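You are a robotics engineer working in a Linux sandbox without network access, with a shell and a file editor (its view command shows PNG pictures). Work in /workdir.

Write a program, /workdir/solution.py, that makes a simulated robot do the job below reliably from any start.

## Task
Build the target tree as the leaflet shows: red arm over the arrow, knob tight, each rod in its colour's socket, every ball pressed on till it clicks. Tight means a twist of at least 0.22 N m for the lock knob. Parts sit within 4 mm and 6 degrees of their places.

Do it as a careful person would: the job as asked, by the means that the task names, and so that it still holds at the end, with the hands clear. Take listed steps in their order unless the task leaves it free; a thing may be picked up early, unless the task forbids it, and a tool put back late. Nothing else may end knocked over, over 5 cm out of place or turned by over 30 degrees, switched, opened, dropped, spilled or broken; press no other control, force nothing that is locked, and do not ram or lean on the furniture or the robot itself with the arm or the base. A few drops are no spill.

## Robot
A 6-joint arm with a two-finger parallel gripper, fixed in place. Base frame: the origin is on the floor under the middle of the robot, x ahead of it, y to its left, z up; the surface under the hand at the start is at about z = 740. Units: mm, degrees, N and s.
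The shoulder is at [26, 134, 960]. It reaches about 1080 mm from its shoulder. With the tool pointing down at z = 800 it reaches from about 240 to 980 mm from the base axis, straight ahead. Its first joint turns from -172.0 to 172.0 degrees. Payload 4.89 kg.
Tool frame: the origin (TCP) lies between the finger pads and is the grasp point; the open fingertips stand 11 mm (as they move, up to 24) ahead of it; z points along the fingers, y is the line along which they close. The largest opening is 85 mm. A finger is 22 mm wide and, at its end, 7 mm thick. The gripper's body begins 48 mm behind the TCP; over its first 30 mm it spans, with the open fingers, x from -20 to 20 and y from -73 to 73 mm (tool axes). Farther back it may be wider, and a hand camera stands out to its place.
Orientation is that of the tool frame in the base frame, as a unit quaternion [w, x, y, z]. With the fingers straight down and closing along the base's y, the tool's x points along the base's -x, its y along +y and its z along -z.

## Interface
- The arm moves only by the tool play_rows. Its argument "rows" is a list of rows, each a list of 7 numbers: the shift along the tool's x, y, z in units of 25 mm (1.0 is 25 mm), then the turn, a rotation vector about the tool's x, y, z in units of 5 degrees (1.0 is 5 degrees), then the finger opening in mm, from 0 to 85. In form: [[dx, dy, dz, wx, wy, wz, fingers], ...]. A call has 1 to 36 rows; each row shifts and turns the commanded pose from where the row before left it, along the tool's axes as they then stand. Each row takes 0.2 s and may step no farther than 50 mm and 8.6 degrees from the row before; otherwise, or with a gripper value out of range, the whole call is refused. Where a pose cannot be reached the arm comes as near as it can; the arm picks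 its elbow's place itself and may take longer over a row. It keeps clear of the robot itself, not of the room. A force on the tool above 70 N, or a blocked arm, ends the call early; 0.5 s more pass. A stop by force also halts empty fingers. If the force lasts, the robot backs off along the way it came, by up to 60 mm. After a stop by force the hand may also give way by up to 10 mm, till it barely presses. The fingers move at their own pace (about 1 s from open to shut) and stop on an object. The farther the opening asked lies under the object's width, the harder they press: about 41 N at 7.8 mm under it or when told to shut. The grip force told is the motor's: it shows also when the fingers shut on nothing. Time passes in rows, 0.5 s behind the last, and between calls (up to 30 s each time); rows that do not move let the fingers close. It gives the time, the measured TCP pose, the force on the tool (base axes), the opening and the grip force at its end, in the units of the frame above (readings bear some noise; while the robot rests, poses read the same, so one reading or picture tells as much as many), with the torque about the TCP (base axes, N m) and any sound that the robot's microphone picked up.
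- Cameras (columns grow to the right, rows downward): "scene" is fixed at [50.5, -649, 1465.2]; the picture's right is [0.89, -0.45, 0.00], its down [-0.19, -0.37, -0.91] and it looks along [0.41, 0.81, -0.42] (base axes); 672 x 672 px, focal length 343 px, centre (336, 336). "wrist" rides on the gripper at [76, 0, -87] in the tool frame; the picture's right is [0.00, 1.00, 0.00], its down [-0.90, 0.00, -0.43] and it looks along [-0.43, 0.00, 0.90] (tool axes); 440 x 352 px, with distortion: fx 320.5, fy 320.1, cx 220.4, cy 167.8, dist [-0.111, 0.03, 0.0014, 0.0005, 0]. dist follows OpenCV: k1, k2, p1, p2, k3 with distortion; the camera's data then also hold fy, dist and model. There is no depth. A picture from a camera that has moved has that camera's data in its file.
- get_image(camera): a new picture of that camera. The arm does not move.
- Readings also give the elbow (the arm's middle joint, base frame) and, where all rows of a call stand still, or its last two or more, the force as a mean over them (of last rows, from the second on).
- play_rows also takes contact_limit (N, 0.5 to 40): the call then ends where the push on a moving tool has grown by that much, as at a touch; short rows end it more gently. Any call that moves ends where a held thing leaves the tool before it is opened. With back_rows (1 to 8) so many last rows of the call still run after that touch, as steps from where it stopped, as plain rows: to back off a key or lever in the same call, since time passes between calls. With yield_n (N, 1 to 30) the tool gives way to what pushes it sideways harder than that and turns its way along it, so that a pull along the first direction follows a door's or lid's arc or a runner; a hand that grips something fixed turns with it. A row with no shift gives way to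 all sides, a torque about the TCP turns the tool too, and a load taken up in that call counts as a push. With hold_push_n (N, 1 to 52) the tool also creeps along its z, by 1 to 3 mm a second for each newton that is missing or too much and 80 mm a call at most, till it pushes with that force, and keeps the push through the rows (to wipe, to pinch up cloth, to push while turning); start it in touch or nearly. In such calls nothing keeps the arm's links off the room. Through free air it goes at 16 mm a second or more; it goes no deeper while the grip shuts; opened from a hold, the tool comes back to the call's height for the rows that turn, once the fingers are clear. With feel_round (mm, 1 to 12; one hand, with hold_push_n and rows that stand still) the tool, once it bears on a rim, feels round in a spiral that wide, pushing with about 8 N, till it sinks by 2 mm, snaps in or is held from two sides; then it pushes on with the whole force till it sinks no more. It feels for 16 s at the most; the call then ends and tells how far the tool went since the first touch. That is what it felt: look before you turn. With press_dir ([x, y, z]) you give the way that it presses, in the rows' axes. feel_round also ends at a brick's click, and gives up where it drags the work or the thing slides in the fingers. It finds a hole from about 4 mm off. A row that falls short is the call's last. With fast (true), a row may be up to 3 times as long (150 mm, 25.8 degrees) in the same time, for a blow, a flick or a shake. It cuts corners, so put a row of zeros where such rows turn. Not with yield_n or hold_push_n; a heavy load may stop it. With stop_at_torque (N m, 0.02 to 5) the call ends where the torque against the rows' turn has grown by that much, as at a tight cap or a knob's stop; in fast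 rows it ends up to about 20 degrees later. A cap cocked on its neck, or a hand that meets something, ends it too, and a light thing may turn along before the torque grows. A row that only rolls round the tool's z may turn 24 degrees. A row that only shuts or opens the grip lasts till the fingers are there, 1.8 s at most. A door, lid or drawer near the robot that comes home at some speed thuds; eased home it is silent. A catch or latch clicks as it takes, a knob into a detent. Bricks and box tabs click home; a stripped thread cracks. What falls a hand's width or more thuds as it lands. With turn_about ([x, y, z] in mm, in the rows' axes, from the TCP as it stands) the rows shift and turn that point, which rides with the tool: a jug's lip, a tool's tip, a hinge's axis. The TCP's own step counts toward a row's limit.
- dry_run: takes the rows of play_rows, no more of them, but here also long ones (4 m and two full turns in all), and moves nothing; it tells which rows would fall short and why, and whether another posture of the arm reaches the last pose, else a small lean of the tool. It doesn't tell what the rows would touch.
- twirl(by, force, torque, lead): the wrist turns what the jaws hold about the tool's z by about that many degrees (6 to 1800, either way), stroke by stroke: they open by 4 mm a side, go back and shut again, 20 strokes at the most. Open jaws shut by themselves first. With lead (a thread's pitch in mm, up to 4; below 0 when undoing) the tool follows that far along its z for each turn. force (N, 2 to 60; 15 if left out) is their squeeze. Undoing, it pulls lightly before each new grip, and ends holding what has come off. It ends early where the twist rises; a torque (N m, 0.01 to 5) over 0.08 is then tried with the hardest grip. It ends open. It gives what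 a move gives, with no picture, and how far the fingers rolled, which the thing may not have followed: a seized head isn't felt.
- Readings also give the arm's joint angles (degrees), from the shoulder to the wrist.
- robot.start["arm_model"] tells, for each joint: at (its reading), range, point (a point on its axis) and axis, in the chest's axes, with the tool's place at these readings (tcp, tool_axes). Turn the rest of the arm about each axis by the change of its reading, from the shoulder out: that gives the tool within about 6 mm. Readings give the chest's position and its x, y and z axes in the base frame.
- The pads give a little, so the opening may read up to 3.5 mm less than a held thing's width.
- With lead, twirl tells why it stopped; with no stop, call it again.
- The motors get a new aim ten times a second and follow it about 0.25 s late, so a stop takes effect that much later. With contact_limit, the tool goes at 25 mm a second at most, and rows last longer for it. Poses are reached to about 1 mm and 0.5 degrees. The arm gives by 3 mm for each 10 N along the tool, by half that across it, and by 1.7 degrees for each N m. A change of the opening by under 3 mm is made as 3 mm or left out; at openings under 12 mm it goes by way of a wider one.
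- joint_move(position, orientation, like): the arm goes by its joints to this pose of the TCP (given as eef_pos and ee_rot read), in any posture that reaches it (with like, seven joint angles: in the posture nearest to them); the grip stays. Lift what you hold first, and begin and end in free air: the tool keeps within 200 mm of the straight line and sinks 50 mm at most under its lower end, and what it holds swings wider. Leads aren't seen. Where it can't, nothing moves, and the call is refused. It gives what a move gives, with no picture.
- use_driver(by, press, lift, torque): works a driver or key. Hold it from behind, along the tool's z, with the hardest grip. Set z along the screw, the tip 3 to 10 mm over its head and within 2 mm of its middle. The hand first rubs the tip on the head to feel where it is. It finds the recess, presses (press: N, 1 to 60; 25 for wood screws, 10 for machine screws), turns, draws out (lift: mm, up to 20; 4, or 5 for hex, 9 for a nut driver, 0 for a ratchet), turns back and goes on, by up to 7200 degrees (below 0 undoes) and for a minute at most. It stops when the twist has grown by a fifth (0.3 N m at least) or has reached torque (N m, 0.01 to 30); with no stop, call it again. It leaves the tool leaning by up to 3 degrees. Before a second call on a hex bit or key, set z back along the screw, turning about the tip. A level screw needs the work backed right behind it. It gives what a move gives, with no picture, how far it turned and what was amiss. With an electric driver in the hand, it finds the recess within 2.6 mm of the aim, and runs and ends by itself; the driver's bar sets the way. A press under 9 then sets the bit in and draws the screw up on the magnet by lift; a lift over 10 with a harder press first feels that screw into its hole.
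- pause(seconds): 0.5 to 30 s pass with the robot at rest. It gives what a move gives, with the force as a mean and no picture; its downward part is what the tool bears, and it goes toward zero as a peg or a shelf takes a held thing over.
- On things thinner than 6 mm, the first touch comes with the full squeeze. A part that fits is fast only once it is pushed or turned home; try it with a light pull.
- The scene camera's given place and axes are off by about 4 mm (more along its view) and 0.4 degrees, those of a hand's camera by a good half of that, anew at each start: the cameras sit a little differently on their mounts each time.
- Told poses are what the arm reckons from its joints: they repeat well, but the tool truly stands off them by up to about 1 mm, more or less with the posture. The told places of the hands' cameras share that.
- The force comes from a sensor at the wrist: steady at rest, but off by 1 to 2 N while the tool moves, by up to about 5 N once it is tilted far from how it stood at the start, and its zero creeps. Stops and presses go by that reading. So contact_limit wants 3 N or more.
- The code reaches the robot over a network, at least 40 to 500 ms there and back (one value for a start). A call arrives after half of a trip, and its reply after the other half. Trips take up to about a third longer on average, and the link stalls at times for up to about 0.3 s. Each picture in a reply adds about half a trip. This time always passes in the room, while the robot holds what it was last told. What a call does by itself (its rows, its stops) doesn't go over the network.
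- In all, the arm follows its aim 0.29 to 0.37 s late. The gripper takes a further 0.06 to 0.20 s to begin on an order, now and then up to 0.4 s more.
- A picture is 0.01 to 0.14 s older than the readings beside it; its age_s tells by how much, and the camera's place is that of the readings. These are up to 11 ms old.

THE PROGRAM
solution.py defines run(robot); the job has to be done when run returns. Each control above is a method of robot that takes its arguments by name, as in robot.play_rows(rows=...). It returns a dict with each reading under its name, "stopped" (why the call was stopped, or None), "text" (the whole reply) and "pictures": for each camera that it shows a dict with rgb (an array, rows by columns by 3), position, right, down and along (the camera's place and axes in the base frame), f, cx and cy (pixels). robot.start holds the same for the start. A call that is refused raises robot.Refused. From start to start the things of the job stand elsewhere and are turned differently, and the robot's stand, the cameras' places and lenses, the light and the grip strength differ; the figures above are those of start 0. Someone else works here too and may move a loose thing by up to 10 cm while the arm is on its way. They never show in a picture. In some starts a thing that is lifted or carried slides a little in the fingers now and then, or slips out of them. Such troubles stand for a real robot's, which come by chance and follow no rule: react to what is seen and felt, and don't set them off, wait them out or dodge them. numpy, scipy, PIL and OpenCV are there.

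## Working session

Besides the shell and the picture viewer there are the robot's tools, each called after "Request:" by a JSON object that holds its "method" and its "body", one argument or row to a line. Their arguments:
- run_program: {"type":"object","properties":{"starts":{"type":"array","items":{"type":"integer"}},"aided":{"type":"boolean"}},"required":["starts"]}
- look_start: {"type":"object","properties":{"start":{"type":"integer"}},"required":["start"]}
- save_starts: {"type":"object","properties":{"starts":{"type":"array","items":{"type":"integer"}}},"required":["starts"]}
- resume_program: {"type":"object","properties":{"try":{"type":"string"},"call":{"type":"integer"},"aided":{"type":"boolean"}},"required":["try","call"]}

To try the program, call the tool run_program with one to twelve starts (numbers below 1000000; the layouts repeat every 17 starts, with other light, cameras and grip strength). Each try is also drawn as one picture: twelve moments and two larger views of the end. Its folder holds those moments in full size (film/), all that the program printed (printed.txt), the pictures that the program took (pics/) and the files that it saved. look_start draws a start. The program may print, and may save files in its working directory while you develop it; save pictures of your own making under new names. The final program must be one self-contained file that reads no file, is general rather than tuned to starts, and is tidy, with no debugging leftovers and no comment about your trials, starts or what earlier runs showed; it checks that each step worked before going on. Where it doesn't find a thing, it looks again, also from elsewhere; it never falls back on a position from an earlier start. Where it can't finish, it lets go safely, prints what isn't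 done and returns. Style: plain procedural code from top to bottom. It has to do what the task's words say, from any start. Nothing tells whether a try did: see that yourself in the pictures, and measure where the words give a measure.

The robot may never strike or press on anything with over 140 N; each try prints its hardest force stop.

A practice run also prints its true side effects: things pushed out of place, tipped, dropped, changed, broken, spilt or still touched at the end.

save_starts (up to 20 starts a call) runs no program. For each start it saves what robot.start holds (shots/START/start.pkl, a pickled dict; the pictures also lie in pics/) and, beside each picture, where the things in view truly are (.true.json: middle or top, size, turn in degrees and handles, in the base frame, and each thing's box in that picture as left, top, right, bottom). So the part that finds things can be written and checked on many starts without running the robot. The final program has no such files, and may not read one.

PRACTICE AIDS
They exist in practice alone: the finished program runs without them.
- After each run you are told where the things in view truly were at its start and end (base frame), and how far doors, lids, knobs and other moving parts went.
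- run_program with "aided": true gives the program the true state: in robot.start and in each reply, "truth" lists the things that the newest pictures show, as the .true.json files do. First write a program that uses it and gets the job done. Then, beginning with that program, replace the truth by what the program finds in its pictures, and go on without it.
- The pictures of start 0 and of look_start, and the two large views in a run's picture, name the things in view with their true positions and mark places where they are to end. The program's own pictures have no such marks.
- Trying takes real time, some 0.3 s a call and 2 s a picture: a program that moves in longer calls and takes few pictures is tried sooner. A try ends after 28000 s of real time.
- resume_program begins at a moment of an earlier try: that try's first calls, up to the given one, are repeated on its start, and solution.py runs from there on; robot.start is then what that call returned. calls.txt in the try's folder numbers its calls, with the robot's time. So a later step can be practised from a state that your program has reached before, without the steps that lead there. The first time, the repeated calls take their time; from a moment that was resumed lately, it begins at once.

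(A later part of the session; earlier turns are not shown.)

View /workdir/tmp/m.png

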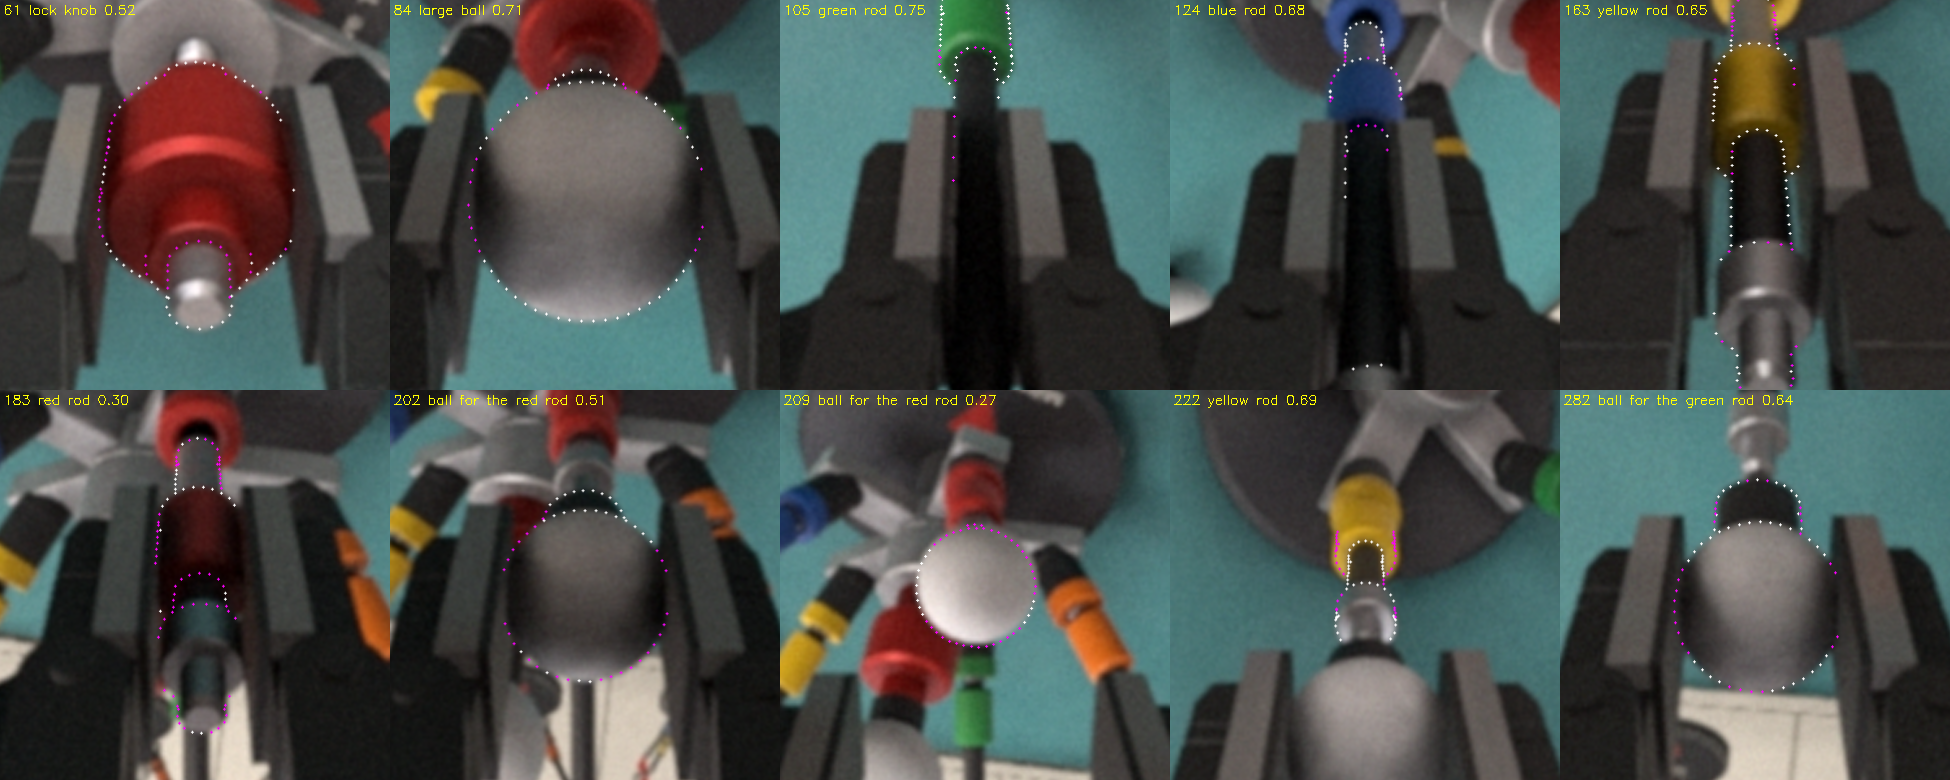

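```bash
cd /workdir; wc -l dev/p*.py; cat dev/build.sh
```

```text
  223 dev/p1_model.py
  373 dev/p2_vision.py
  186 dev/p3_motion.py
  296 dev/p4_job.py
 1078 total
#!/bin/bash
cd /workdir
cat dev/p[0-9]_*.py > tmp/clean.py
if [ "$1" = final ]; then cp tmp/clean.py solution.py; else cat tmp/clean.py dev/debug.py $1 > solution.py; fi
python3 -m py_compile solution.py && rm -rf __pycache__ && wc -l solution.py
```

```bash
cd /workdir; cat dev/p1_model.py
```

```text
"""Builds the target tree: hub, lock knob, large ball, five rods, five small balls.

The parts are modelled as cylinders and spheres. They are found by colour in the wrist
camera's pictures and measured by fitting their outlines, on the table, in the fingers
and on the tree. The same models keep the hand and the arm clear of things.
Lengths are in mm, angles in degrees, and a pose is a 4x4 matrix.
"""
from types import SimpleNamespace

import cv2
import numpy as np
from scipy.spatial.transform import Rotation

# What a pixel shows. The five colours stand in the order of the hub's sockets.
RED, BLUE, YELLOW, GREEN, ORANGE, TABLE, GREY, BLACK = range(8)
HUES = {RED: (-25, 12, 0.42), BLUE: (203, 255, 0.35), YELLOW: (34, 70, 0.42),      # from, to, least saturation
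        GREEN: (90, 155, 0.26), ORANGE: (12, 34, 0.45)}
LIKENESS = np.array([[1, -0.5, -0.5], [0, -1, 1], [0.5, 0.5, -1], [0, 1, -1], [1, 0, -1],  # RGB sums that are high
                     [-1, 0.5, 0.5], [1.2, -0.38, -0.38], [-0.2, -0.2, -0.2]])             # on each label
COLOUR_NAMES = ("red", "blue", "yellow", "green", "orange")
TABLE_RGB = np.array([0.63, 1.0, 1.0])
TABLE_HEIGHT = 740.0

ROD_LENGTHS = (68.0, 113.0, 83.0, 128.0, 98.0)
SOCKET_TILT = 28.0
PIN_LENGTH = 20.3
HUB_SEAT = 45.0          # heights over the foot's underside
KNOB_SEAT = 77.0
POST_TOP = 87.0
FOOT_TOP = 17.5

SURVEY_HEIGHT = 340.0    # of the TCP over the table, well above the leaflet
HOVER = 85.0             # how far over a grip the hand stops to look

UP = np.array([0.0, 0.0, 1.0])
STILL = np.zeros(6)

# What is known about the robot and the table; filled in by begin().
S = SimpleNamespace()


class Trouble(Exception):
    """A step did not work out; the text says what was seen or felt."""


# ---------------------------------------------------------------- geometry

def length(v):
    return np.linalg.norm(v, axis=-1)


def unit(v):
    return v / (length(v)[..., None] + 1e-12)


def shift(x, y, z):
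    pose = np.eye(4)
    pose[:3, 3] = x, y, z
    return pose


def turn(x, y, z):
    """The turn by a rotation vector."""
    pose = np.eye(4)
    pose[:3, :3] = Rotation.from_rotvec([x, y, z], degrees=True).as_matrix()
    return pose


SPINS = np.array([turn(0, 0, angle) for angle in range(0, 360, 10)])


def twist(values):
    return shift(*values[:3]) @ turn(*values[3:6])


def inverse(pose):
    return np.linalg.inv(pose)


def step_between(start, end):
    """Shift and rotation vector from one pose to another, in the first one's axes."""
    change = inverse(start) @ end
    return np.r_[change[:3, 3], Rotation.from_matrix(change[:3, :3]).as_rotvec(degrees=True)]


def apply(poses, points):
    """Points carried by one pose, or by each of a stack of poses."""
    return points @ np.swapaxes(poses[..., :3, :3], -1, -2) + poses[..., None, :3, 3]


def heading(v):
    return np.degrees(np.arctan2(v[..., 1], v[..., 0]))


# ---------------------------------------------------------------- models
# A solid is a row: centre (3), axis (3), radius, half length (0 for a sphere), colour,
# and whether its outline is true enough to measure by.

def cylinder(low, high, radius, colour, exact=True):
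    return np.array([[0, 0, (low + high) / 2, 0, 0, 1, radius, (high - low) / 2, colour, exact]], float)


def sphere(height, radius, colour):
    return np.array([[0, 0, height, 0, 0, 0, radius, 0, colour, True]], float)


def placed(solids, pose):
    return np.column_stack([apply(pose, solids[:, :3]), solids[:, 3:6] @ pose[:3, :3].T, solids[:, 6:]])


def socket_mouth(colour):
    """A socket's mouth in the hub's frame, z out of the socket and x away from the hub."""
    return turn(0, 0, 72 * colour) @ shift(49.4, 0, 29.5) @ turn(0, SOCKET_TILT, 0)


def foot_model():
    """The foot, with x along its arrow."""
    return np.vstack([cylinder(2, 14.5, 60, GREY), cylinder(14.5, FOOT_TOP, 57, GREY, False),
                      cylinder(FOOT_TOP, 44.1, 12.2, GREY), cylinder(44.1, 57, 7.5, GREY, False),
                      cylinder(57, 84.7, 4.15, GREY),
                      placed(cylinder(FOOT_TOP, FOOT_TOP + 0.2, 5, RED, False), shift(26, 0, 0))])


def hub_model():
    """The hub, with x along its red arm."""
    solids = [cylinder(0, 30.8, 16, GREY), cylinder(30.8, 30.9, 4.35, BLACK)]
    for colour in HUES:
        socket = np.vstack([cylinder(-6.9, -1, 8.55, colour), cylinder(-1, -0.9, 4.05, BLACK),
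                            cylinder(-25, -6.9, 7, BLACK, False)])
        arm = turn(0, 0, 72 * colour) @ shift(0, 0, 4.5) @ turn(0, 90, 0)
        solids += [placed(socket, socket_mouth(colour)), placed(cylinder(16, 48, 5, GREY, False), arm)]
    return np.vstack(solids)


def knob_model():
    return np.vstack([cylinder(1, 12, 9, RED), cylinder(12, 29.4, 14, RED), cylinder(29.4, 38.7, 7, RED),
                      cylinder(38.7, 46.1, 4, GREY)])


def rod_model(colour):
    top = ROD_LENGTHS[colour]
    return np.vstack([cylinder(1, 23.4, 4, GREY), cylinder(23.4, 42.6, 6.6, colour),
                      cylinder(42.6, top - 16.1, 3.7, BLACK), cylinder(top - 16.1, top - 9.4, 5.6, GREY),
                      cylinder(top - 9.4, top - 1.8, 2.9, GREY)])


def ball_model(radius, collar):
    return np.vstack([sphere(radius + 7, radius, GREY), cylinder(0.5, 10, collar, BLACK)])


def new_part(name, model, marks, rests, **details):
    """marks: (colour, point) pairs that it is spotted by. rests: the ways it can stand or lie on the table.

    Among the details, it is gripped at one of the heights in grips, with the fingertips bite beyond that,
    and belongs at seat in the frame of its carrier, depth below where it first touches.
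    """
    return SimpleNamespace(name=name, model=model, marks=marks, rests=[np.eye(4), *rests], pose=None,
                           built=False, upright=True, **details)


def lying(height, low, rise):
    """A round part on its side: its axis rises by this angle and is low over the table at this height."""
    return shift(0, 0, low) @ turn(0, 90 - rise, 0) @ shift(0, 0, -height)


def new_ball(name, radius, collar, carrier, seat):
    return new_part(name, ball_model(radius, collar), [(GREY, (0, 0, radius + 7))], [lying(radius + 7, radius, 20)],
                    kind="ball", widths=(2 * radius,), grips=(radius + 7,), bite=radius / 2 + 4.5,
                    carrier=carrier, seat=shift(0, 0, seat), depth=8)


def new_rod(colour):
    lowest = max(ROD_LENGTHS[colour] - 51, 39)
    rod = new_part(COLOUR_NAMES[colour] + " rod", rod_model(colour), [(colour, (0, 0, 33))], [lying(33, 6.7, 0)],
                   kind="rod", widths=(8, 14), grips=(lowest, lowest + 4, ROD_LENGTHS[colour] - 12), bite=12,
                   carrier=S.hub, seat=socket_mouth(colour) @ shift(0, 0, -PIN_LENGTH), depth=PIN_LENGTH)
    rod.rests[0] = shift(0, 0, 4)       # it stands in the holder
    return rod


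def new_parts():
    S.foot = new_part("foot", foot_model(), [(RED, (26, 0, FOOT_TOP))], [])
    S.hub = new_part("hub", hub_model(), [(colour, socket_mouth(colour)[:3] @ (0, 0, -3, 1)) for colour in HUES], [],
                     kind="hub", widths=(32,), grips=(24,), bite=10,
                     carrier=S.foot, seat=shift(0, 0, HUB_SEAT), depth=POST_TOP - HUB_SEAT)
    S.knob = new_part("lock knob", knob_model(), [(RED, (0, 0, 22))], [lying(21, 14, 0)],
                      kind="knob", widths=(28,), grips=(21,), bite=10,
                      carrier=S.foot, seat=shift(0, 0, KNOB_SEAT), depth=POST_TOP - KNOB_SEAT)
    large_ball = new_ball("large ball", 17, 8.5, S.knob, 40)
    colours = np.argsort(ROD_LENGTHS)
    rods = [new_rod(colour) for colour in colours]
    balls = [new_ball("ball for the " + rod.name, 12.5, 7, rod, ROD_LENGTHS[colour] - 8) for rod, colour in zip(rods, colours)]
    S.parts = [S.foot, S.hub, S.knob, large_ball, *rods[::-1], *balls]      # in the order of the leaflet
    S.foot.built = True


def box(pose, size):
    return SimpleNamespace(pose=pose, half=np.array(size, float) / 2)


def fingertip(opening):
    """How far the fingertips stand ahead of the TCP."""
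    return np.sqrt(57.0 ** 2 - (opening / 2 - 5) ** 2) - 33


def finger_boxes(tool, opening):
    """The fingers, as far as they hide things from the wrist camera."""
    gap, tip = opening / 2, fingertip(opening)
    return [box(tool @ shift(0, side * (gap + y), tip + z), size) for side in (-1, 1)
            for y, z, size in ((5.5, -19, (24, 11, 40)), (12, -33, (26, 20, 30)), (20, -60, (42, 44, 44)))]


def distances(points, solids, boxes):
    """How far each point is from the nearest solid or box; below 0 inside it."""
    centre, axis, radius, half = solids[:, :3], solids[:, 3:6], solids[:, 6], solids[:, 7]
    along = points @ axis.T - (centre * axis).sum(1)
    square = (points ** 2).sum(1)[:, None] - 2 * points @ centre.T + (centre ** 2).sum(1)
    side, end = np.sqrt(np.maximum(square - along ** 2, 0)) - radius, np.where(half > 0, abs(along) - half, -radius)
    nearest = np.where((side > 0) & (end > 0), np.hypot(side, end), np.maximum(side, end)).min(1, initial=1e3)
    for block in boxes:
        beyond = abs((points - block.pose[:3, 3]) @ block.pose[:3, :3]) - block.half
        nearest = np.minimum(nearest, length(np.maximum(beyond, 0)) + np.minimum(beyond.max(1), 0))
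    return nearest
```

```bash
cd /workdir; cat dev/p2_vision.py
```

```text
# ---------------------------------------------------------------- pictures

def label_pixels(rgb):
    hue, saturation, value = cv2.split(cv2.cvtColor(cv2.GaussianBlur(rgb, (0, 0), 0.7), cv2.COLOR_RGB2HSV))
    hue = (hue + 60) % 360 - 60
    chroma = saturation * value
    labels = np.where(value < 0.5, BLACK, GREY).astype(np.uint8)
    labels[(hue > 155) & (hue < 203) & (saturation > 0.22) & (chroma > 0.06)] = TABLE
    for colour, (low, high, least) in HUES.items():
        labels[(hue >= low) & (hue < high) & (saturation > least) & (chroma > 0.12)] = colour
    return labels


def table_colour(rgb):
    """The mean colour of the teal table in a picture, and the pixels that have it."""
    rgb = cv2.GaussianBlur(rgb, (0, 0), 1).astype(float) + 2
    red, blue = np.log(rgb[..., 0] / rgb[..., 1]), np.log(rgb[..., 2] / rgb[..., 1])
    teal = (red < -0.2) & (abs(blue) < 0.25) & (rgb[..., 1] > 30)
    if teal.sum() < 1000:
        raise Trouble("the table is not in view")
    teal = (red < np.median(red[teal]) + 0.25) & (abs(blue - np.median(blue[teal])) < 0.08) & (rgb[..., 1] > 30)
    return np.median(rgb[teal], axis=0), teal


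def make_view(picture, tool, opening):
    """A wrist picture with its colours evened out, its labels and its camera."""
    if S.gain is None:
        S.gain = (TABLE_RGB / table_colour(picture["rgb"])[0]).astype(np.float32)
    rgb = picture["rgb"].astype(np.float32) * S.gain
    told = np.eye(4)
    told[:3] = np.column_stack([picture[key] for key in ("right", "down", "along", "position")])
    matrix = np.array([[picture["f"], 0, picture["cx"]], [0, picture["fy"], picture["cy"]], [0, 0, 1]])
    return SimpleNamespace(rgb=rgb, labels=label_pixels(rgb), told=told, matrix=matrix,
                           dist=np.array(picture["dist"], float), tool=tool, fingers=finger_boxes(tool, opening))


def camera(view):
    return view.told @ S.hand_eye


def project(view, points):
    """Pixels of points; those far outside the field of view get -100."""
    pose = camera(view)
    local = (points - pose[:3, 3]) @ pose[:3, :3]
    depth = np.maximum(local[..., 2], 1e-3)
    x, y = np.clip(local[..., 0] / depth, -2, 2), np.clip(local[..., 1] / depth, -2, 2)
    k1, k2, p1, p2, k3 = view.dist
    r2 = x * x + y * y
    scale = 1 + r2 * (k1 + r2 * (k2 + r2 * k3))
    bent = np.stack([x * scale + 2 * p1 * x * y + p2 * (r2 + 2 * x * x),
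                     y * scale + 2 * p2 * x * y + p1 * (r2 + 2 * y * y)], -1)
    return np.where(r2[..., None] < 1.5, bent * np.diag(view.matrix)[:2] + view.matrix[:2, 2], -100.0)


def rays_through(view, pixels):
    flat = cv2.undistortPointsIter(np.reshape(pixels, (-1, 1, 2)).astype(float), view.matrix, view.dist,
                                   None, None, (cv2.TERM_CRITERIA_COUNT, 10, 0))[:, 0]
    return unit(np.column_stack([flat, np.ones(len(flat))]) @ camera(view)[:3, :3].T)


def at_height(view, pixels, height):
    eye, rays = camera(view)[:3, 3], rays_through(view, pixels)
    return eye + rays * (height - eye[2]) / np.minimum(rays[:, 2:], -1e-3)


def labels_at(view, pixels):
    """The labels at these pixels, -1 outside the picture."""
    u, v = np.rint(pixels[..., 0]).astype(int), np.rint(pixels[..., 1]).astype(int)
    rows, columns = view.labels.shape
    inside = (u >= 0) & (u < columns) & (v >= 0) & (v < rows)
    return np.where(inside, view.labels[v * inside, u * inside].astype(int), -1)


# ---------------------------------------------------------------- outlines

def solids_of(parts):
    return np.vstack([np.zeros((0, 10))] + [placed(part.model, part.pose) for part in parts])


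def solids_but(*parts):
    """The solids of all other parts whose place is known."""
    return solids_of([other for other in S.parts if other.pose is not None and all(other is not p for p in parts)])


def cast(solids, boxes, eye, rays):
    """For each ray, the index of the first solid or box that it meets (-1 for none) and how far off."""
    centre, axis, radius, half = solids[:, :3] - eye, solids[:, 3:6], solids[:, 6], solids[:, 7]
    along, offset = rays @ axis.T + 1e-9, (centre * axis).sum(1)
    a, b = 1 - along ** 2 + 1e-8, rays @ centre.T - along * offset
    square = b * b - a * ((centre ** 2).sum(1) - offset ** 2 - radius ** 2)
    root, half = np.sqrt(np.maximum(square, 0)), np.where(half > 0, half, 1.0) / abs(along)
    near = np.maximum((b - root) / a, offset / along - half)
    far = np.minimum((b + root) / a, offset / along + half)
    hits = [np.full((len(rays), 1), 1e6), np.where((square > 0) & (near < far) & (near > 0), near, np.inf)]
    for block in boxes:
        local = rays @ block.pose[:3, :3] + 1e-9
        middle = (block.pose[:3, 3] - eye) @ block.pose[:3, :3] / local
        near, far = (middle - block.half / abs(local)).max(1), (middle + block.half / abs(local)).min(1)
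        hits.append(np.where((near < far) & (near > 0), near, np.inf)[:, None])
    hits = np.hstack(hits)
    return hits.argmin(1) - 1, hits.min(1)


def outline(solids, eye):
    """Points on the solids' rims and silhouettes, the tangents there and whose they are."""
    points, tangents, owners = [], [], []
    for index in np.flatnonzero(solids[:, 9]):
        centre, axis, radius, half = solids[index, :3], solids[index, 3:6], *solids[index, 6:8]
        sight = centre - eye
        if half == 0:
            axis, share = unit(sight), radius / length(sight)
            centre, radius = centre - axis * radius * share, radius * np.sqrt(max(1 - share ** 2, 0))
        across = unit(np.cross(axis, sight + [0.01, 0.02, 0]))
        beyond = np.cross(across, axis)
        angles = np.linspace(0, 2 * np.pi, int(np.clip(4 * radius, 16, 64)), endpoint=False)[:, None]
        spokes = np.cos(angles) * across + np.sin(angles) * beyond
        for end in (-half, half) if half > 0.5 else (half,):
            points.append(centre + end * axis + radius * spokes)
            tangents.append(np.cross(axis, spokes))
        lean = radius / (sight @ beyond + 1e-9)
        if half > 0.5 and abs(lean) < 1:
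            steps = np.linspace(-half, half, int(min(half, 12)) + 3)[1:-1, None]
            for side in (-1, 1):
                points.append(centre + steps * axis + radius * (side * np.sqrt(1 - lean ** 2) * across - lean * beyond))
                tangents.append(np.tile(axis, (len(steps), 1)))
        owners += [index] * (sum(map(len, points)) - len(owners))
    return np.vstack(points), np.vstack(tangents), np.array(owners)


def match_edges(view, solids, others, reach):
    """The visible outline of the solids, and how many pixels outward of it the picture has an edge."""
    eye = camera(view)[:3, 3]
    points, tangents, owners = outline(solids, eye)
    depth = length(points - eye)
    normals, pixel = unit(np.cross(tangents, points - eye)), depth / view.matrix[0, 0]
    scene, boxes = np.vstack([solids, others]), S.boxes + view.fingers
    colours = np.r_[scene[:, 8], np.full(len(boxes) + 1, -1)]
    (one, one_depth), (two, two_depth) = (cast(scene, boxes, eye, unit(points + side * pixel[:, None] * normals - eye))
                                          for side in (-1.0, 1.0))
    outer, outer_depth = np.where(one == owners, two, one), np.where(one == owners, two_depth, one_depth)
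    normals[two == owners] *= -1
    keep = ((one == owners) != (two == owners)) & (outer_depth > depth - 3)
    keep &= (colours[outer] != colours[owners]) | (outer_depth > depth + 12)
    offsets = np.arange(-np.ceil(reach) - 1.5, np.ceil(reach) + 1.6, 0.5)
    pixels = project(view, points[:, None] + offsets[:, None] * (pixel[:, None] * normals)[:, None])
    keep &= (labels_at(view, pixels[:, [0, -1]]) >= 0).all(1)
    if not keep.any():
        return None
    pixels, colour = pixels[keep].astype(np.float32), solids[owners[keep], 8].astype(int)
    profile = cv2.remap(view.rgb, pixels[..., 0], pixels[..., 1], cv2.INTER_CUBIC)
    slope = length(profile[:, 1:-3] + profile[:, :-4] - profile[:, 3:-1] - profile[:, 4:]) / 3
    step = ((profile[:, :-4] - profile[:, 4:]) * LIKENESS[colour][:, None]).sum(2)[:, 1:-1]
    before, middle, after, offsets = slope[:, :-2], slope[:, 1:-1], slope[:, 2:], offsets[3:-3]
    merit = (middle >= before) & (middle > after) & (middle > 0.05)
    merit = merit * np.minimum(middle / 0.2, 1) * np.clip(0.3 + step / 0.1, 0.1, 1) * np.exp(-(offsets / reach) ** 2)
    best = np.arange(len(merit)), merit.argmax(1)
    found = offsets[best[1]] + 0.25 * (before - after)[best] / np.minimum((before - 2 * middle + after)[best], -1e-6)
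    return SimpleNamespace(points=points[keep], normals=normals[keep], pixel=pixel[keep], colour=colour,
                           owner=owners[keep], offset=np.where(merit[best] > 0, found, 0), merit=merit[best])


def motion_rows(edges, frame):
    """How many pixels each edge point goes outward per mm and per degree that a frame moves."""
    normals, arms = edges.normals @ frame[:3, :3], (edges.points - frame[:3, 3]) @ frame[:3, :3]
    return np.hstack([normals, np.radians(np.cross(arms, normals))]) / edges.pixel[:, None]


def fit(parts, views, frame, spread, reaches=(4, 3, 2, 1.5), calibrate=False):
    """Moves the parts as one until their outlines lie on the pictures' edges.

    spread tells how far they may be off, in the axes of frame (3 shifts, 3 turns). With calibrate,
    the wrist camera's place on the hand is fitted too. Returns the share of the outline that
    found an edge, and the number of outline points in view.
    """
    others = solids_but(*parts)
    starts, hand_eye = [part.pose for part in parts], S.hand_eye
    spreads = np.r_[spread, calibrate * np.array([3, 3, 3, 0.3, 0.3, 0.3]), np.full(8, 0.3)] + 1e-6
    total = np.zeros(len(spreads))      # the parts' motion, the camera's, and each colour's blur outward
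    for reach in reaches:
        rows, offsets, merits = [], [], []
        for view in views:
            edges = match_edges(view, solids_of(parts), others, reach)
            if edges:
                rows.append(np.hstack([motion_rows(edges, frame @ twist(total)), -motion_rows(edges, camera(view)),
                                       np.eye(8)[edges.colour]]))
                offsets.append(edges.offset - total[12:][edges.colour])
                merits.append(edges.merit)
        if not rows:
            return 0.0, 0
        rows, offsets, merits = np.vstack(rows), np.concatenate(offsets), np.concatenate(merits)
        change = np.zeros(len(total))
        for scale in (reach, reach / 2, reach / 3, reach / 3):
            weights = np.sqrt(merits) / (1 + ((offsets - rows @ change) / scale) ** 2)
            change = np.linalg.solve(rows.T @ (rows * weights[:, None]) + np.diag(spreads ** -2),
                                     rows.T @ (weights * offsets) - total / spreads ** 2)
        total += change
        S.hand_eye = hand_eye @ twist(total[6:12])
        for part, start in zip(parts, starts):
            part.pose = frame @ twist(total) @ inverse(frame) @ start
    return np.mean((merits > 0.1) & (abs(offsets - rows @ change) < 0.8)), len(offsets)


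# ---------------------------------------------------------------- finding things

def blobs(view, colour, radius=None):
    """The middles of the patches of a colour; for grey, of round patches about as large as a ball."""
    mask = (view.labels == colour).astype(np.uint8)
    if colour == GREY:
        inset = cv2.distanceTransform(mask, cv2.DIST_L2, cv2.DIST_MASK_PRECISE)
        size = radius * view.matrix[0, 0] / (camera(view)[2, 3] - S.table[2, 3] - radius)
        peaks = inset >= cv2.dilate(inset, np.ones((5, 5), np.uint8))
        mask = cv2.dilate((peaks & (inset > 0.5 * size) & (inset < 1.5 * size)).astype(np.uint8), np.ones((5, 5), np.uint8))
    _, _, stats, middles = cv2.connectedComponentsWithStats(mask)
    return middles[1:][stats[1:, cv2.CC_STAT_AREA] >= 6]


def colour_match(view, solids, others):
    """The share of the solids' visible surface that shows its colour, for the worst of the colours."""
    eye = camera(view)[:3, 3]
    pixels = project(view, outline(solids, eye)[0])
    low, high = np.maximum(pixels.min(0), 0), np.minimum(pixels.max(0), view.labels.shape[::-1])
    pixels = np.stack(np.meshgrid(*np.linspace(low, high, 50).T), -1).reshape(-1, 2)
    hit = cast(np.vstack([solids, others]), S.boxes + view.fingers, eye, rays_through(view, pixels))[0]
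    seen = labels_at(view, pixels)
    own = (hit >= 0) & (hit < len(solids)) & (seen >= 0)
    wanted, seen = np.minimum(solids[hit[own], 8], GREY), np.minimum(seen[own], GREY)
    shares = [np.mean(seen[wanted == colour] == colour) for colour in range(GREY + 1) if (wanted == colour).sum() > 8]
    return min(shares, default=0.0)


def best_heading(part, view, rest, mark, spot):
    """Of the poses that put a mark of the resting part at a spot, the one whose colours fit best."""
    poses = np.array([shift(*spot) @ turn(0, 0, yaw) for yaw in range(0, 360, 6)]) @ shift(*-apply(rest, mark)[0]) @ rest
    solids = part.model
    ring = np.array([[np.cos(a), np.sin(a), 0] for a in np.arange(8) * np.pi / 4])
    points = (solids[:, None, :3] + 0.8 * solids[:, None, 6:7] * ring).reshape(-1, 3)
    wanted, seen = np.repeat(solids[:, 8], len(ring)), labels_at(view, project(view, apply(poses, points)))
    agree = (seen == wanted) * np.where(wanted == GREY, 1, 2) + ((seen >= GREY) & (wanted >= GREY))
    score = (agree * np.repeat(np.maximum(solids[:, 6] / 8, 1), len(ring))).sum(1)
    return poses[cv2.GaussianBlur(np.tile(score, 3)[None], (0, 0), 1.5)[0, len(poses):-len(poses)].argmax()]


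def candidates(part, view, rests):
    """Where a picture may show the part: (how well it fits, pose) pairs, the best first."""
    known, found, eye = part.pose, [], camera(view)[:3, 3]
    others, boxes = solids_but(part), S.boxes + view.fingers
    colours = np.r_[others[:, 8], np.full(len(boxes) + 1, -1)]
    for colour, mark in part.marks:
        mark, middles = np.array([mark], float), blobs(view, colour, part.model[0, 6])
        for rest in rests if len(middles) else []:
            spots = at_height(view, middles, S.table[2, 3] + apply(rest, mark)[0, 2])
            hit, depth = cast(others, boxes, eye, unit(spots - eye))
            free = (depth > length(spots - eye) - 3) & (colours[hit] != colour)
            for spot in spots[free & (distances(spots, others, S.boxes) > 3) & on_table(spots)]:
                part.pose = best_heading(part, view, rest, mark, spot)
                if colour_match(view, solids_of([part]), others) < 0.1:
                    continue
                share, count = fit([part], [view], shift(*spot), (6, 6, 0, 0, 0, 8), (7, 5, 3, 1.5))
                if count >= 25:
                    found.append((share * min(colour_match(view, solids_of([part]), others) / 0.6, 1), part.pose))
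        if any(score > 0.75 for score, _ in found):
            break
    part.pose = known
    return sorted(found, key=lambda pair: -pair[0])


def on_table(points):
    return (abs(apply(inverse(S.table), points)[:, :2]) < S.table_size / 2 - 5).all(1)


def find_table(picture):
    """The table top in the scene picture: x to the right as seen from the robot, y away from it."""
    mask = cv2.morphologyEx(table_colour(picture["rgb"])[1].astype(np.uint8), cv2.MORPH_OPEN, np.ones((3, 3)))
    _, patches, stats, _ = cv2.connectedComponentsWithStats(mask)
    v, u = np.nonzero(patches == 1 + stats[1:, cv2.CC_STAT_AREA].argmax())
    rays = (picture["along"] + np.outer((u - picture["cx"]) / picture["f"], picture["right"])
            + np.outer((v - picture["cy"]) / picture["f"], picture["down"]))
    points = picture["position"] + rays * (TABLE_HEIGHT - picture["position"][2]) / rays[:, 2:]
    middle, size, yaw = cv2.minAreaRect(points[:, :2].astype(np.float32))
    if size[0] < size[1]:
        size, yaw = size[::-1], yaw + 90
    S.table, S.table_size = shift(*middle, TABLE_HEIGHT) @ turn(0, 0, yaw), np.array(size)
    if S.table[:2, 1] @ middle < 0:
        S.table = S.table @ turn(0, 0, 180)


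def room_boxes():
    """The table, and walls at its ends and behind it."""
    width, depth = S.table_size
    return [box(S.table @ shift(0, 0, -20), (width + 400, depth + 60, 40)),
            box(S.table @ shift(0, depth / 2 + 50, 0), (3000, 100, 2000)),
            box(S.table @ shift(-width / 2 - 50, 0, 0), (100, 3000, 2000)),
            box(S.table @ shift(width / 2 + 50, 0, 0), (100, 3000, 2000))]


def find_boxes(views):
    """Finds the leaflet and the two holders in a plan of the table, drawn from the views."""
    cell = 4.0
    x, y = np.meshgrid(*(np.arange(-half, half, cell) for half in S.table_size / 2 - 10))
    points = apply(S.table, np.column_stack([x.ravel(), y.ravel(), np.full(x.size, 10)]))
    plan, bare = np.zeros(x.size, np.float32), np.zeros(x.size, bool)
    for view in views:
        pixels, eye = project(view, points), camera(view)[:3, 3]
        labels = labels_at(view, pixels)
        index = np.flatnonzero(labels >= 0)
        index = index[cast(np.zeros((0, 10)), view.fingers, eye, unit(points[index] - eye))[0] < 0]
        u, v = np.rint(pixels[index]).astype(int).T
        plan[index[view.rgb[v, u, 0] > 0.9]] = 1
        bare[index[labels[index] == TABLE]] = True
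    plan[bare] = -1
    plan = plan.reshape(x.shape)

    def rectangle(width, depth, yaws, open_behind=False):
        reach = np.arange(-(width // 8) - 12, width // 8 + 13) * cell
        best, pose = 0.5 * width * depth / cell ** 2, None
        for yaw in yaws:
            local = np.stack(np.meshgrid(reach, reach), -1) @ turn(0, 0, yaw)[:2, :2]
            beyond = (abs(local) - (width / 2, depth / 2)).max(-1)
            kernel = np.clip(-beyond / 2, -1, 1) * (beyond < 12) * ~(open_behind & (local[..., 1] > depth / 2))
            score = cv2.filter2D(plan, -1, kernel.astype(np.float32), borderType=cv2.BORDER_CONSTANT)
            if score.max() > best:
                best, pose = score.max(), shift(x.flat[score.argmax()], y.flat[score.argmax()], 0) @ turn(0, 0, yaw)
        if pose is None:
            return None
        local = apply(inverse(S.table @ pose), points)[:, :2].reshape(*x.shape, 2)
        plan[(abs(local[..., 0]) < width / 2 + 60 * open_behind) & (local[..., 1] > -depth / 2)
             & (open_behind | (local[..., 1] < depth / 2))] = 0
        return S.table @ pose

    S.boxes = room_boxes()
    leaflet = rectangle(420, 60, np.arange(-45, 45, 1.5), open_behind=True)
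    if leaflet is not None:
        edge = leaflet @ shift(0, -28, 0)
        S.boxes += [box(edge @ turn(-27, 0, 0) @ shift(0, 25, 150), (426, 50, 300)),
                    box(edge @ shift(0, 165, 130), (426, 66, 270))]
    for size in ((160, 110, 10), (230, 60, 24)):
        holder = rectangle(*size[:2], range(-90, 90, 3))
        if holder is not None:
            S.boxes.append(box(holder @ shift(0, 0, size[2] / 2), size))


def find_part(part, views):
    """Places a loose part where the views show it best, or nowhere; tells if it was found."""
    best, place = 0.55, None
    for view in views:
        for score, pose in candidates(part, view, part.rests[:1 if part.upright else None])[:3]:
            part.pose = pose
            score = (score + fit([part], views, shift(*pose[:3, 3]), (4, 4, 0, 0, 0, 3), (3, 1.5))[0]) / 2
            if score > best:
                best, place = score, part.pose
        if best > 0.85:
            break
    part.pose = place
    return place is not None


def read_arrow(views):
    """Turns the foot's model so that its arrow lies on the red patch; tells if the whole arrow was seen."""
    x, y = np.meshgrid(np.arange(-42, 42, 0.5), np.arange(-42, 42, 0.5))
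    local = np.column_stack([x.ravel(), y.ravel(), np.full(x.size, FOOT_TOP + 0.3)])
    points, angles = apply(S.foot.pose, local), []
    for view in views:
        eye, pixels = camera(view)[:3, 3], project(view, points)
        clear = cast(solids_but(), S.boxes + view.fingers, eye, unit(points - eye))[1] > length(points - eye) - 0.2
        red = (labels_at(view, pixels) == RED) & (length(local[:, :2]) > 15)
        rim = cv2.dilate(red.reshape(x.shape).astype(np.uint8), np.ones((5, 5), np.uint8)) > 0
        if red.sum() > 300 and (clear & (labels_at(view, pixels) >= 0))[rim.ravel()].all():
            angles.append(heading(local[red].mean(0)))
    if angles:
        S.foot.pose = S.foot.pose @ turn(0, 0, np.median(angles))
    return bool(angles)
```

```bash
cd /workdir; cat dev/p3_motion.py
```

```text
# ---------------------------------------------------------------- the arm and its clearance

def posture(tools):
    """The arm for a stack of tool poses: joint places, stretch, the last joint's angle and its zero."""
    z = tools[:, :3, 2]
    wrist = tools[:, :3, 3] - 242 * z - S.shoulder
    swing = np.radians(heading(wrist)) - np.arcsin(134 / np.maximum(length(wrist[:, :2]), 135))
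    out = np.column_stack([np.cos(swing), np.sin(swing), 0 * swing])
    side = np.cross(UP, out)
    link = unit(np.cross(z, side))
    forearm = wrist - 100 * link - 134 * side
    stretch = length(forearm)
    rise = (np.arctan2(forearm[:, 2], (forearm * out).sum(1))
            + np.arccos(np.clip((425 ** 2 + stretch ** 2 - 392 ** 2) / (850 * stretch), -1, 1)))
    elbow = 425 * (np.cos(rise)[:, None] * out + np.sin(rise)[:, None] * UP)
    roll = np.degrees(np.arctan2((tools[:, :3, 1] * link).sum(1), -(tools[:, :3, 0] * link).sum(1)))
    joints = [wrist, wrist - 100 * link, forearm + 7 * side, elbow + 7 * side, elbow + 138 * side, 138 * side]
    reachable = (stretch > 200) & (stretch < 811) & (abs(roll) < 170) & (abs((z * side).sum(1)) < 0.9)
    return SimpleNamespace(joints=np.stack(joints, 1) + S.shoulder, stretch=stretch, roll=roll, zero=-link,
                           reachable=reachable)


def hand_spheres(opening):
    """Spheres (x, y, z, radius) that cover the hand; the bulky ones include some margin."""
    gap, tip = opening / 2, fingertip(opening)
    finger = [(x, gap + 3.5, tip - z, 3.5) for x in (-7.5, 0, 7.5) for z in (3.5, 10.5, 17.5)]
    finger += [(x, gap + 7.5, tip - z, 7.5) for x in (-4.5, 4.5) for z in (25, 34)]
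    finger += [(x, gap + 12, tip - 50, 12) for x in (-9, 9)]
    finger += [(0, gap + 22, tip - 44, 16), (0, gap / 2 + 40, tip - 66, 19), (0, 52, -78, 24)]
    finger += [(x, gap / 2 + 16, -52, 13) for x in (-9, 9)] + [(0, 24, -80, 28)]
    body = [(0, 0, -70, 22), (0, 0, -105, 44), (0, 0, -145, 46), (0, 0, -190, 48),
            (80, 0, -103, 35), (50, 0, -130, 35), (-55, 0, -135, 35)]
    return np.array([(x, side * y, z, radius) for x, y, z, radius in finger for side in (-1, 1)] + body)


def part_spheres(part):
    """Spheres that roughly fill a held part, in the tool's frame."""
    spheres = []
    for solid in placed(part.model, part.in_hand):
        span = max(solid[7] - solid[6] / 2, 0)
        spheres += [np.r_[solid[:3] + step * solid[3:6], solid[6]]
                    for step in np.linspace(-span, span, int(np.ceil(span / solid[6])) + 1)]
    return np.array(spheres)


def clearance(tools, spheres, solids):
    """For each tool pose, the gap between these spheres or the arm and all things; -100 out of reach."""
    arm = posture(tools)
    links = [arm.joints[:, a] + share * (arm.joints[:, b] - arm.joints[:, a])
             for a, b, count in ((0, 1, 2), (1, 2, 2), (2, 3, 7), (4, 5, 6)) for share in np.arange(count) / count]
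    points = np.concatenate([apply(tools, spheres[:, :3]), np.stack(links, 1)], 1)
    radii = np.r_[spheres[:, 3], np.full(len(links), 68)]
    gaps = np.full(len(tools), -100.0)
    for index in np.flatnonzero(arm.reachable):
        gaps[index] = (distances(points[index], solids, S.boxes) - radii).min()
    return gaps


def pose_at(position, direction, roll):
    """Tool poses from stacks of positions, directions of the fingers and angles of the last joint."""
    tools = np.tile(np.eye(4), (len(position), 1, 1))
    tools[:, :3, 2], tools[:, :3, 3] = unit(direction), position
    tools[:, :3, 0] = posture(tools).zero
    tools[:, :3, 1] = np.cross(tools[:, :3, 2], tools[:, :3, 0])
    return tools @ np.array([turn(0, 0, angle) for angle in roll])


def glide(start, end):
    """Poses a row apart from start (left out) to end, with the last joint staying inside its range."""
    ends = np.array([start, end])
    roll = posture(ends).roll
    angle = max(abs(roll[1] - roll[0]), length(step_between(start, end)[3:]))
    count = int(max(length(end[:3, 3] - start[:3, 3]) / 40, angle / 7.5)) + 1
    while True:
        shares = np.linspace(0, 1, count + 1)
        blend = np.column_stack([1 - shares, shares])
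        poses = pose_at(blend @ ends[:, :3, 3], blend @ ends[:, :3, 2], blend @ roll)
        if count > 90 or all(length(step_between(a, b)[3:]) < 8.4 for a, b in zip(poses, poses[1:])):
            return poses[1:]
        count += 1 + count // 5


def lifted(tool, height, inward):
    """The pose raised to a height, if it is lower, and drawn in toward the robot."""
    away = unit((tool[:3, 3] - S.shoulder) * (1, 1, 0))
    position = tool[:3, 3] - inward * away + UP * max(height - tool[2, 3], 0)
    return pose_at(position[None], tool[None, :3, 2], posture(tool[None]).roll)[0]


def find_way(goal):
    """The shortest of some ways over the things on the table that keeps clear of them, as a list of legs."""
    spheres, solids = hand_spheres(S.width if S.held else S.opening), solids_but(S.held)
    if S.held:
        spheres = np.vstack([spheres, part_spheres(S.held)])
    ends = clearance(np.array([S.tool, goal]), spheres, solids)
    if ends[1] < 0:
        raise Trouble("there is no room for the hand where it should go")
    low = min(S.tool[2, 3], goal[2, 3])
    ways = [[]] + [[lifted(S.tool, height, first), lifted(goal, height, second)]
                   for height in low + np.r_[20:200:30, 220:420:60] for first in (0, 80, 200) for second in (0, 80, 200)]
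    ways = [[S.tool, *way, goal] for way in ways]
    ways.sort(key=lambda way: length(np.diff([pose[:3, 3] for pose in way], axis=0)).sum() + max(p[2, 3] for p in way))
    for margin in (22, 10, 3):
        for way in ways:
            legs = []
            for start, end in zip(way, way[1:]):
                if length(step_between(start, end)) < 1e-3:
                    continue
                poses = glide(start, end)
                before = np.concatenate([start[None], poses[:-1]])
                tried = np.concatenate([poses, (before + 2 * poses) / 3, (2 * before + poses) / 3])
                off = [length(tried[:, :3, 3] - pose[:3, 3]) + 100 * length(tried[:, :3, 0] - pose[:3, 0])
                       for pose in (S.tool, goal)]
                needed = np.minimum(margin, np.minimum(ends[0] - 1 + off[0] / 8, ends[1] - 1 + off[1] / 8))
                if (clearance(tried, spheres, solids) < needed).any():
                    break
                legs.append(poses)
            else:
                return legs
    raise Trouble("no clear way was found for the hand")


# ---------------------------------------------------------------- moving

def note(reply):
    """Takes over the readings of a reply."""
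    S.reading, S.tool = reply, shift(*reply["eef_pos"])
    S.tool[:3, :3] = Rotation.from_quat(np.roll(reply["ee_rot"], -1)).as_matrix()
    if S.held:
        S.held.pose = S.tool @ S.held.in_hand
        if reply["opening"] < S.width - 4 or "left the" in (reply["stopped"] or ""):
            lose("slipped out of the fingers")
    return reply


def lose(why):
    part, S.held = S.held, None
    part.pose, part.upright = None, False
    raise Trouble(f"the {part.name} {why}")


def play(steps, **options):
    """Plays steps (mm and degrees in the tool's axes); gives the last reply, whether stopped or not."""
    rows = [[*map(float, np.asarray(step) / (25, 25, 25, 5, 5, 5)), S.opening] for step in steps]
    for first in range(0, len(rows), 36):
        if note(S.robot.play_rows(rows=rows[first:first + 36], **options))["stopped"]:
            break
    return S.reading


def straight(goal, stride=20, **options):
    """Moves the tool in a straight line; tells if it got there without a stop."""
    step = step_between(S.tool, goal)
    count = int(max(length(step[:3]) / stride, length(step[3:]) / 6)) + 1
    poses = [S.tool @ twist(step * k / count) for k in range(count + 1)]
    return not play([step_between(a, b) for a, b in zip(poses, poses[1:])], **options)["stopped"]


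def travel(goal):
    """Takes the hand to a pose through free air."""
    steps, last = [], S.tool
    for leg in find_way(goal):
        for pose in leg:
            steps.append(step_between(last, pose))
            last = pose
        steps.append(STILL)
    if play(steps)["stopped"]:
        raise Trouble("the arm was stopped on its way: " + S.reading["stopped"])
    if length(step_between(S.tool, goal)) > 15:
        raise Trouble("the arm did not get where it should")


def set_fingers(opening):
    S.opening = float(opening)
    return play([STILL])["opening"]


def press(direction, force, rows, **options):
    """Pushes along a direction of the room with a force, standing still otherwise."""
    return play([STILL] * rows, hold_push_n=force, press_dir=list(map(float, direction @ S.tool[:3, :3])), **options)


def look():
    return make_view(S.robot.get_image(camera="wrist")["pictures"]["wrist"], S.tool, S.reading["opening"])
```

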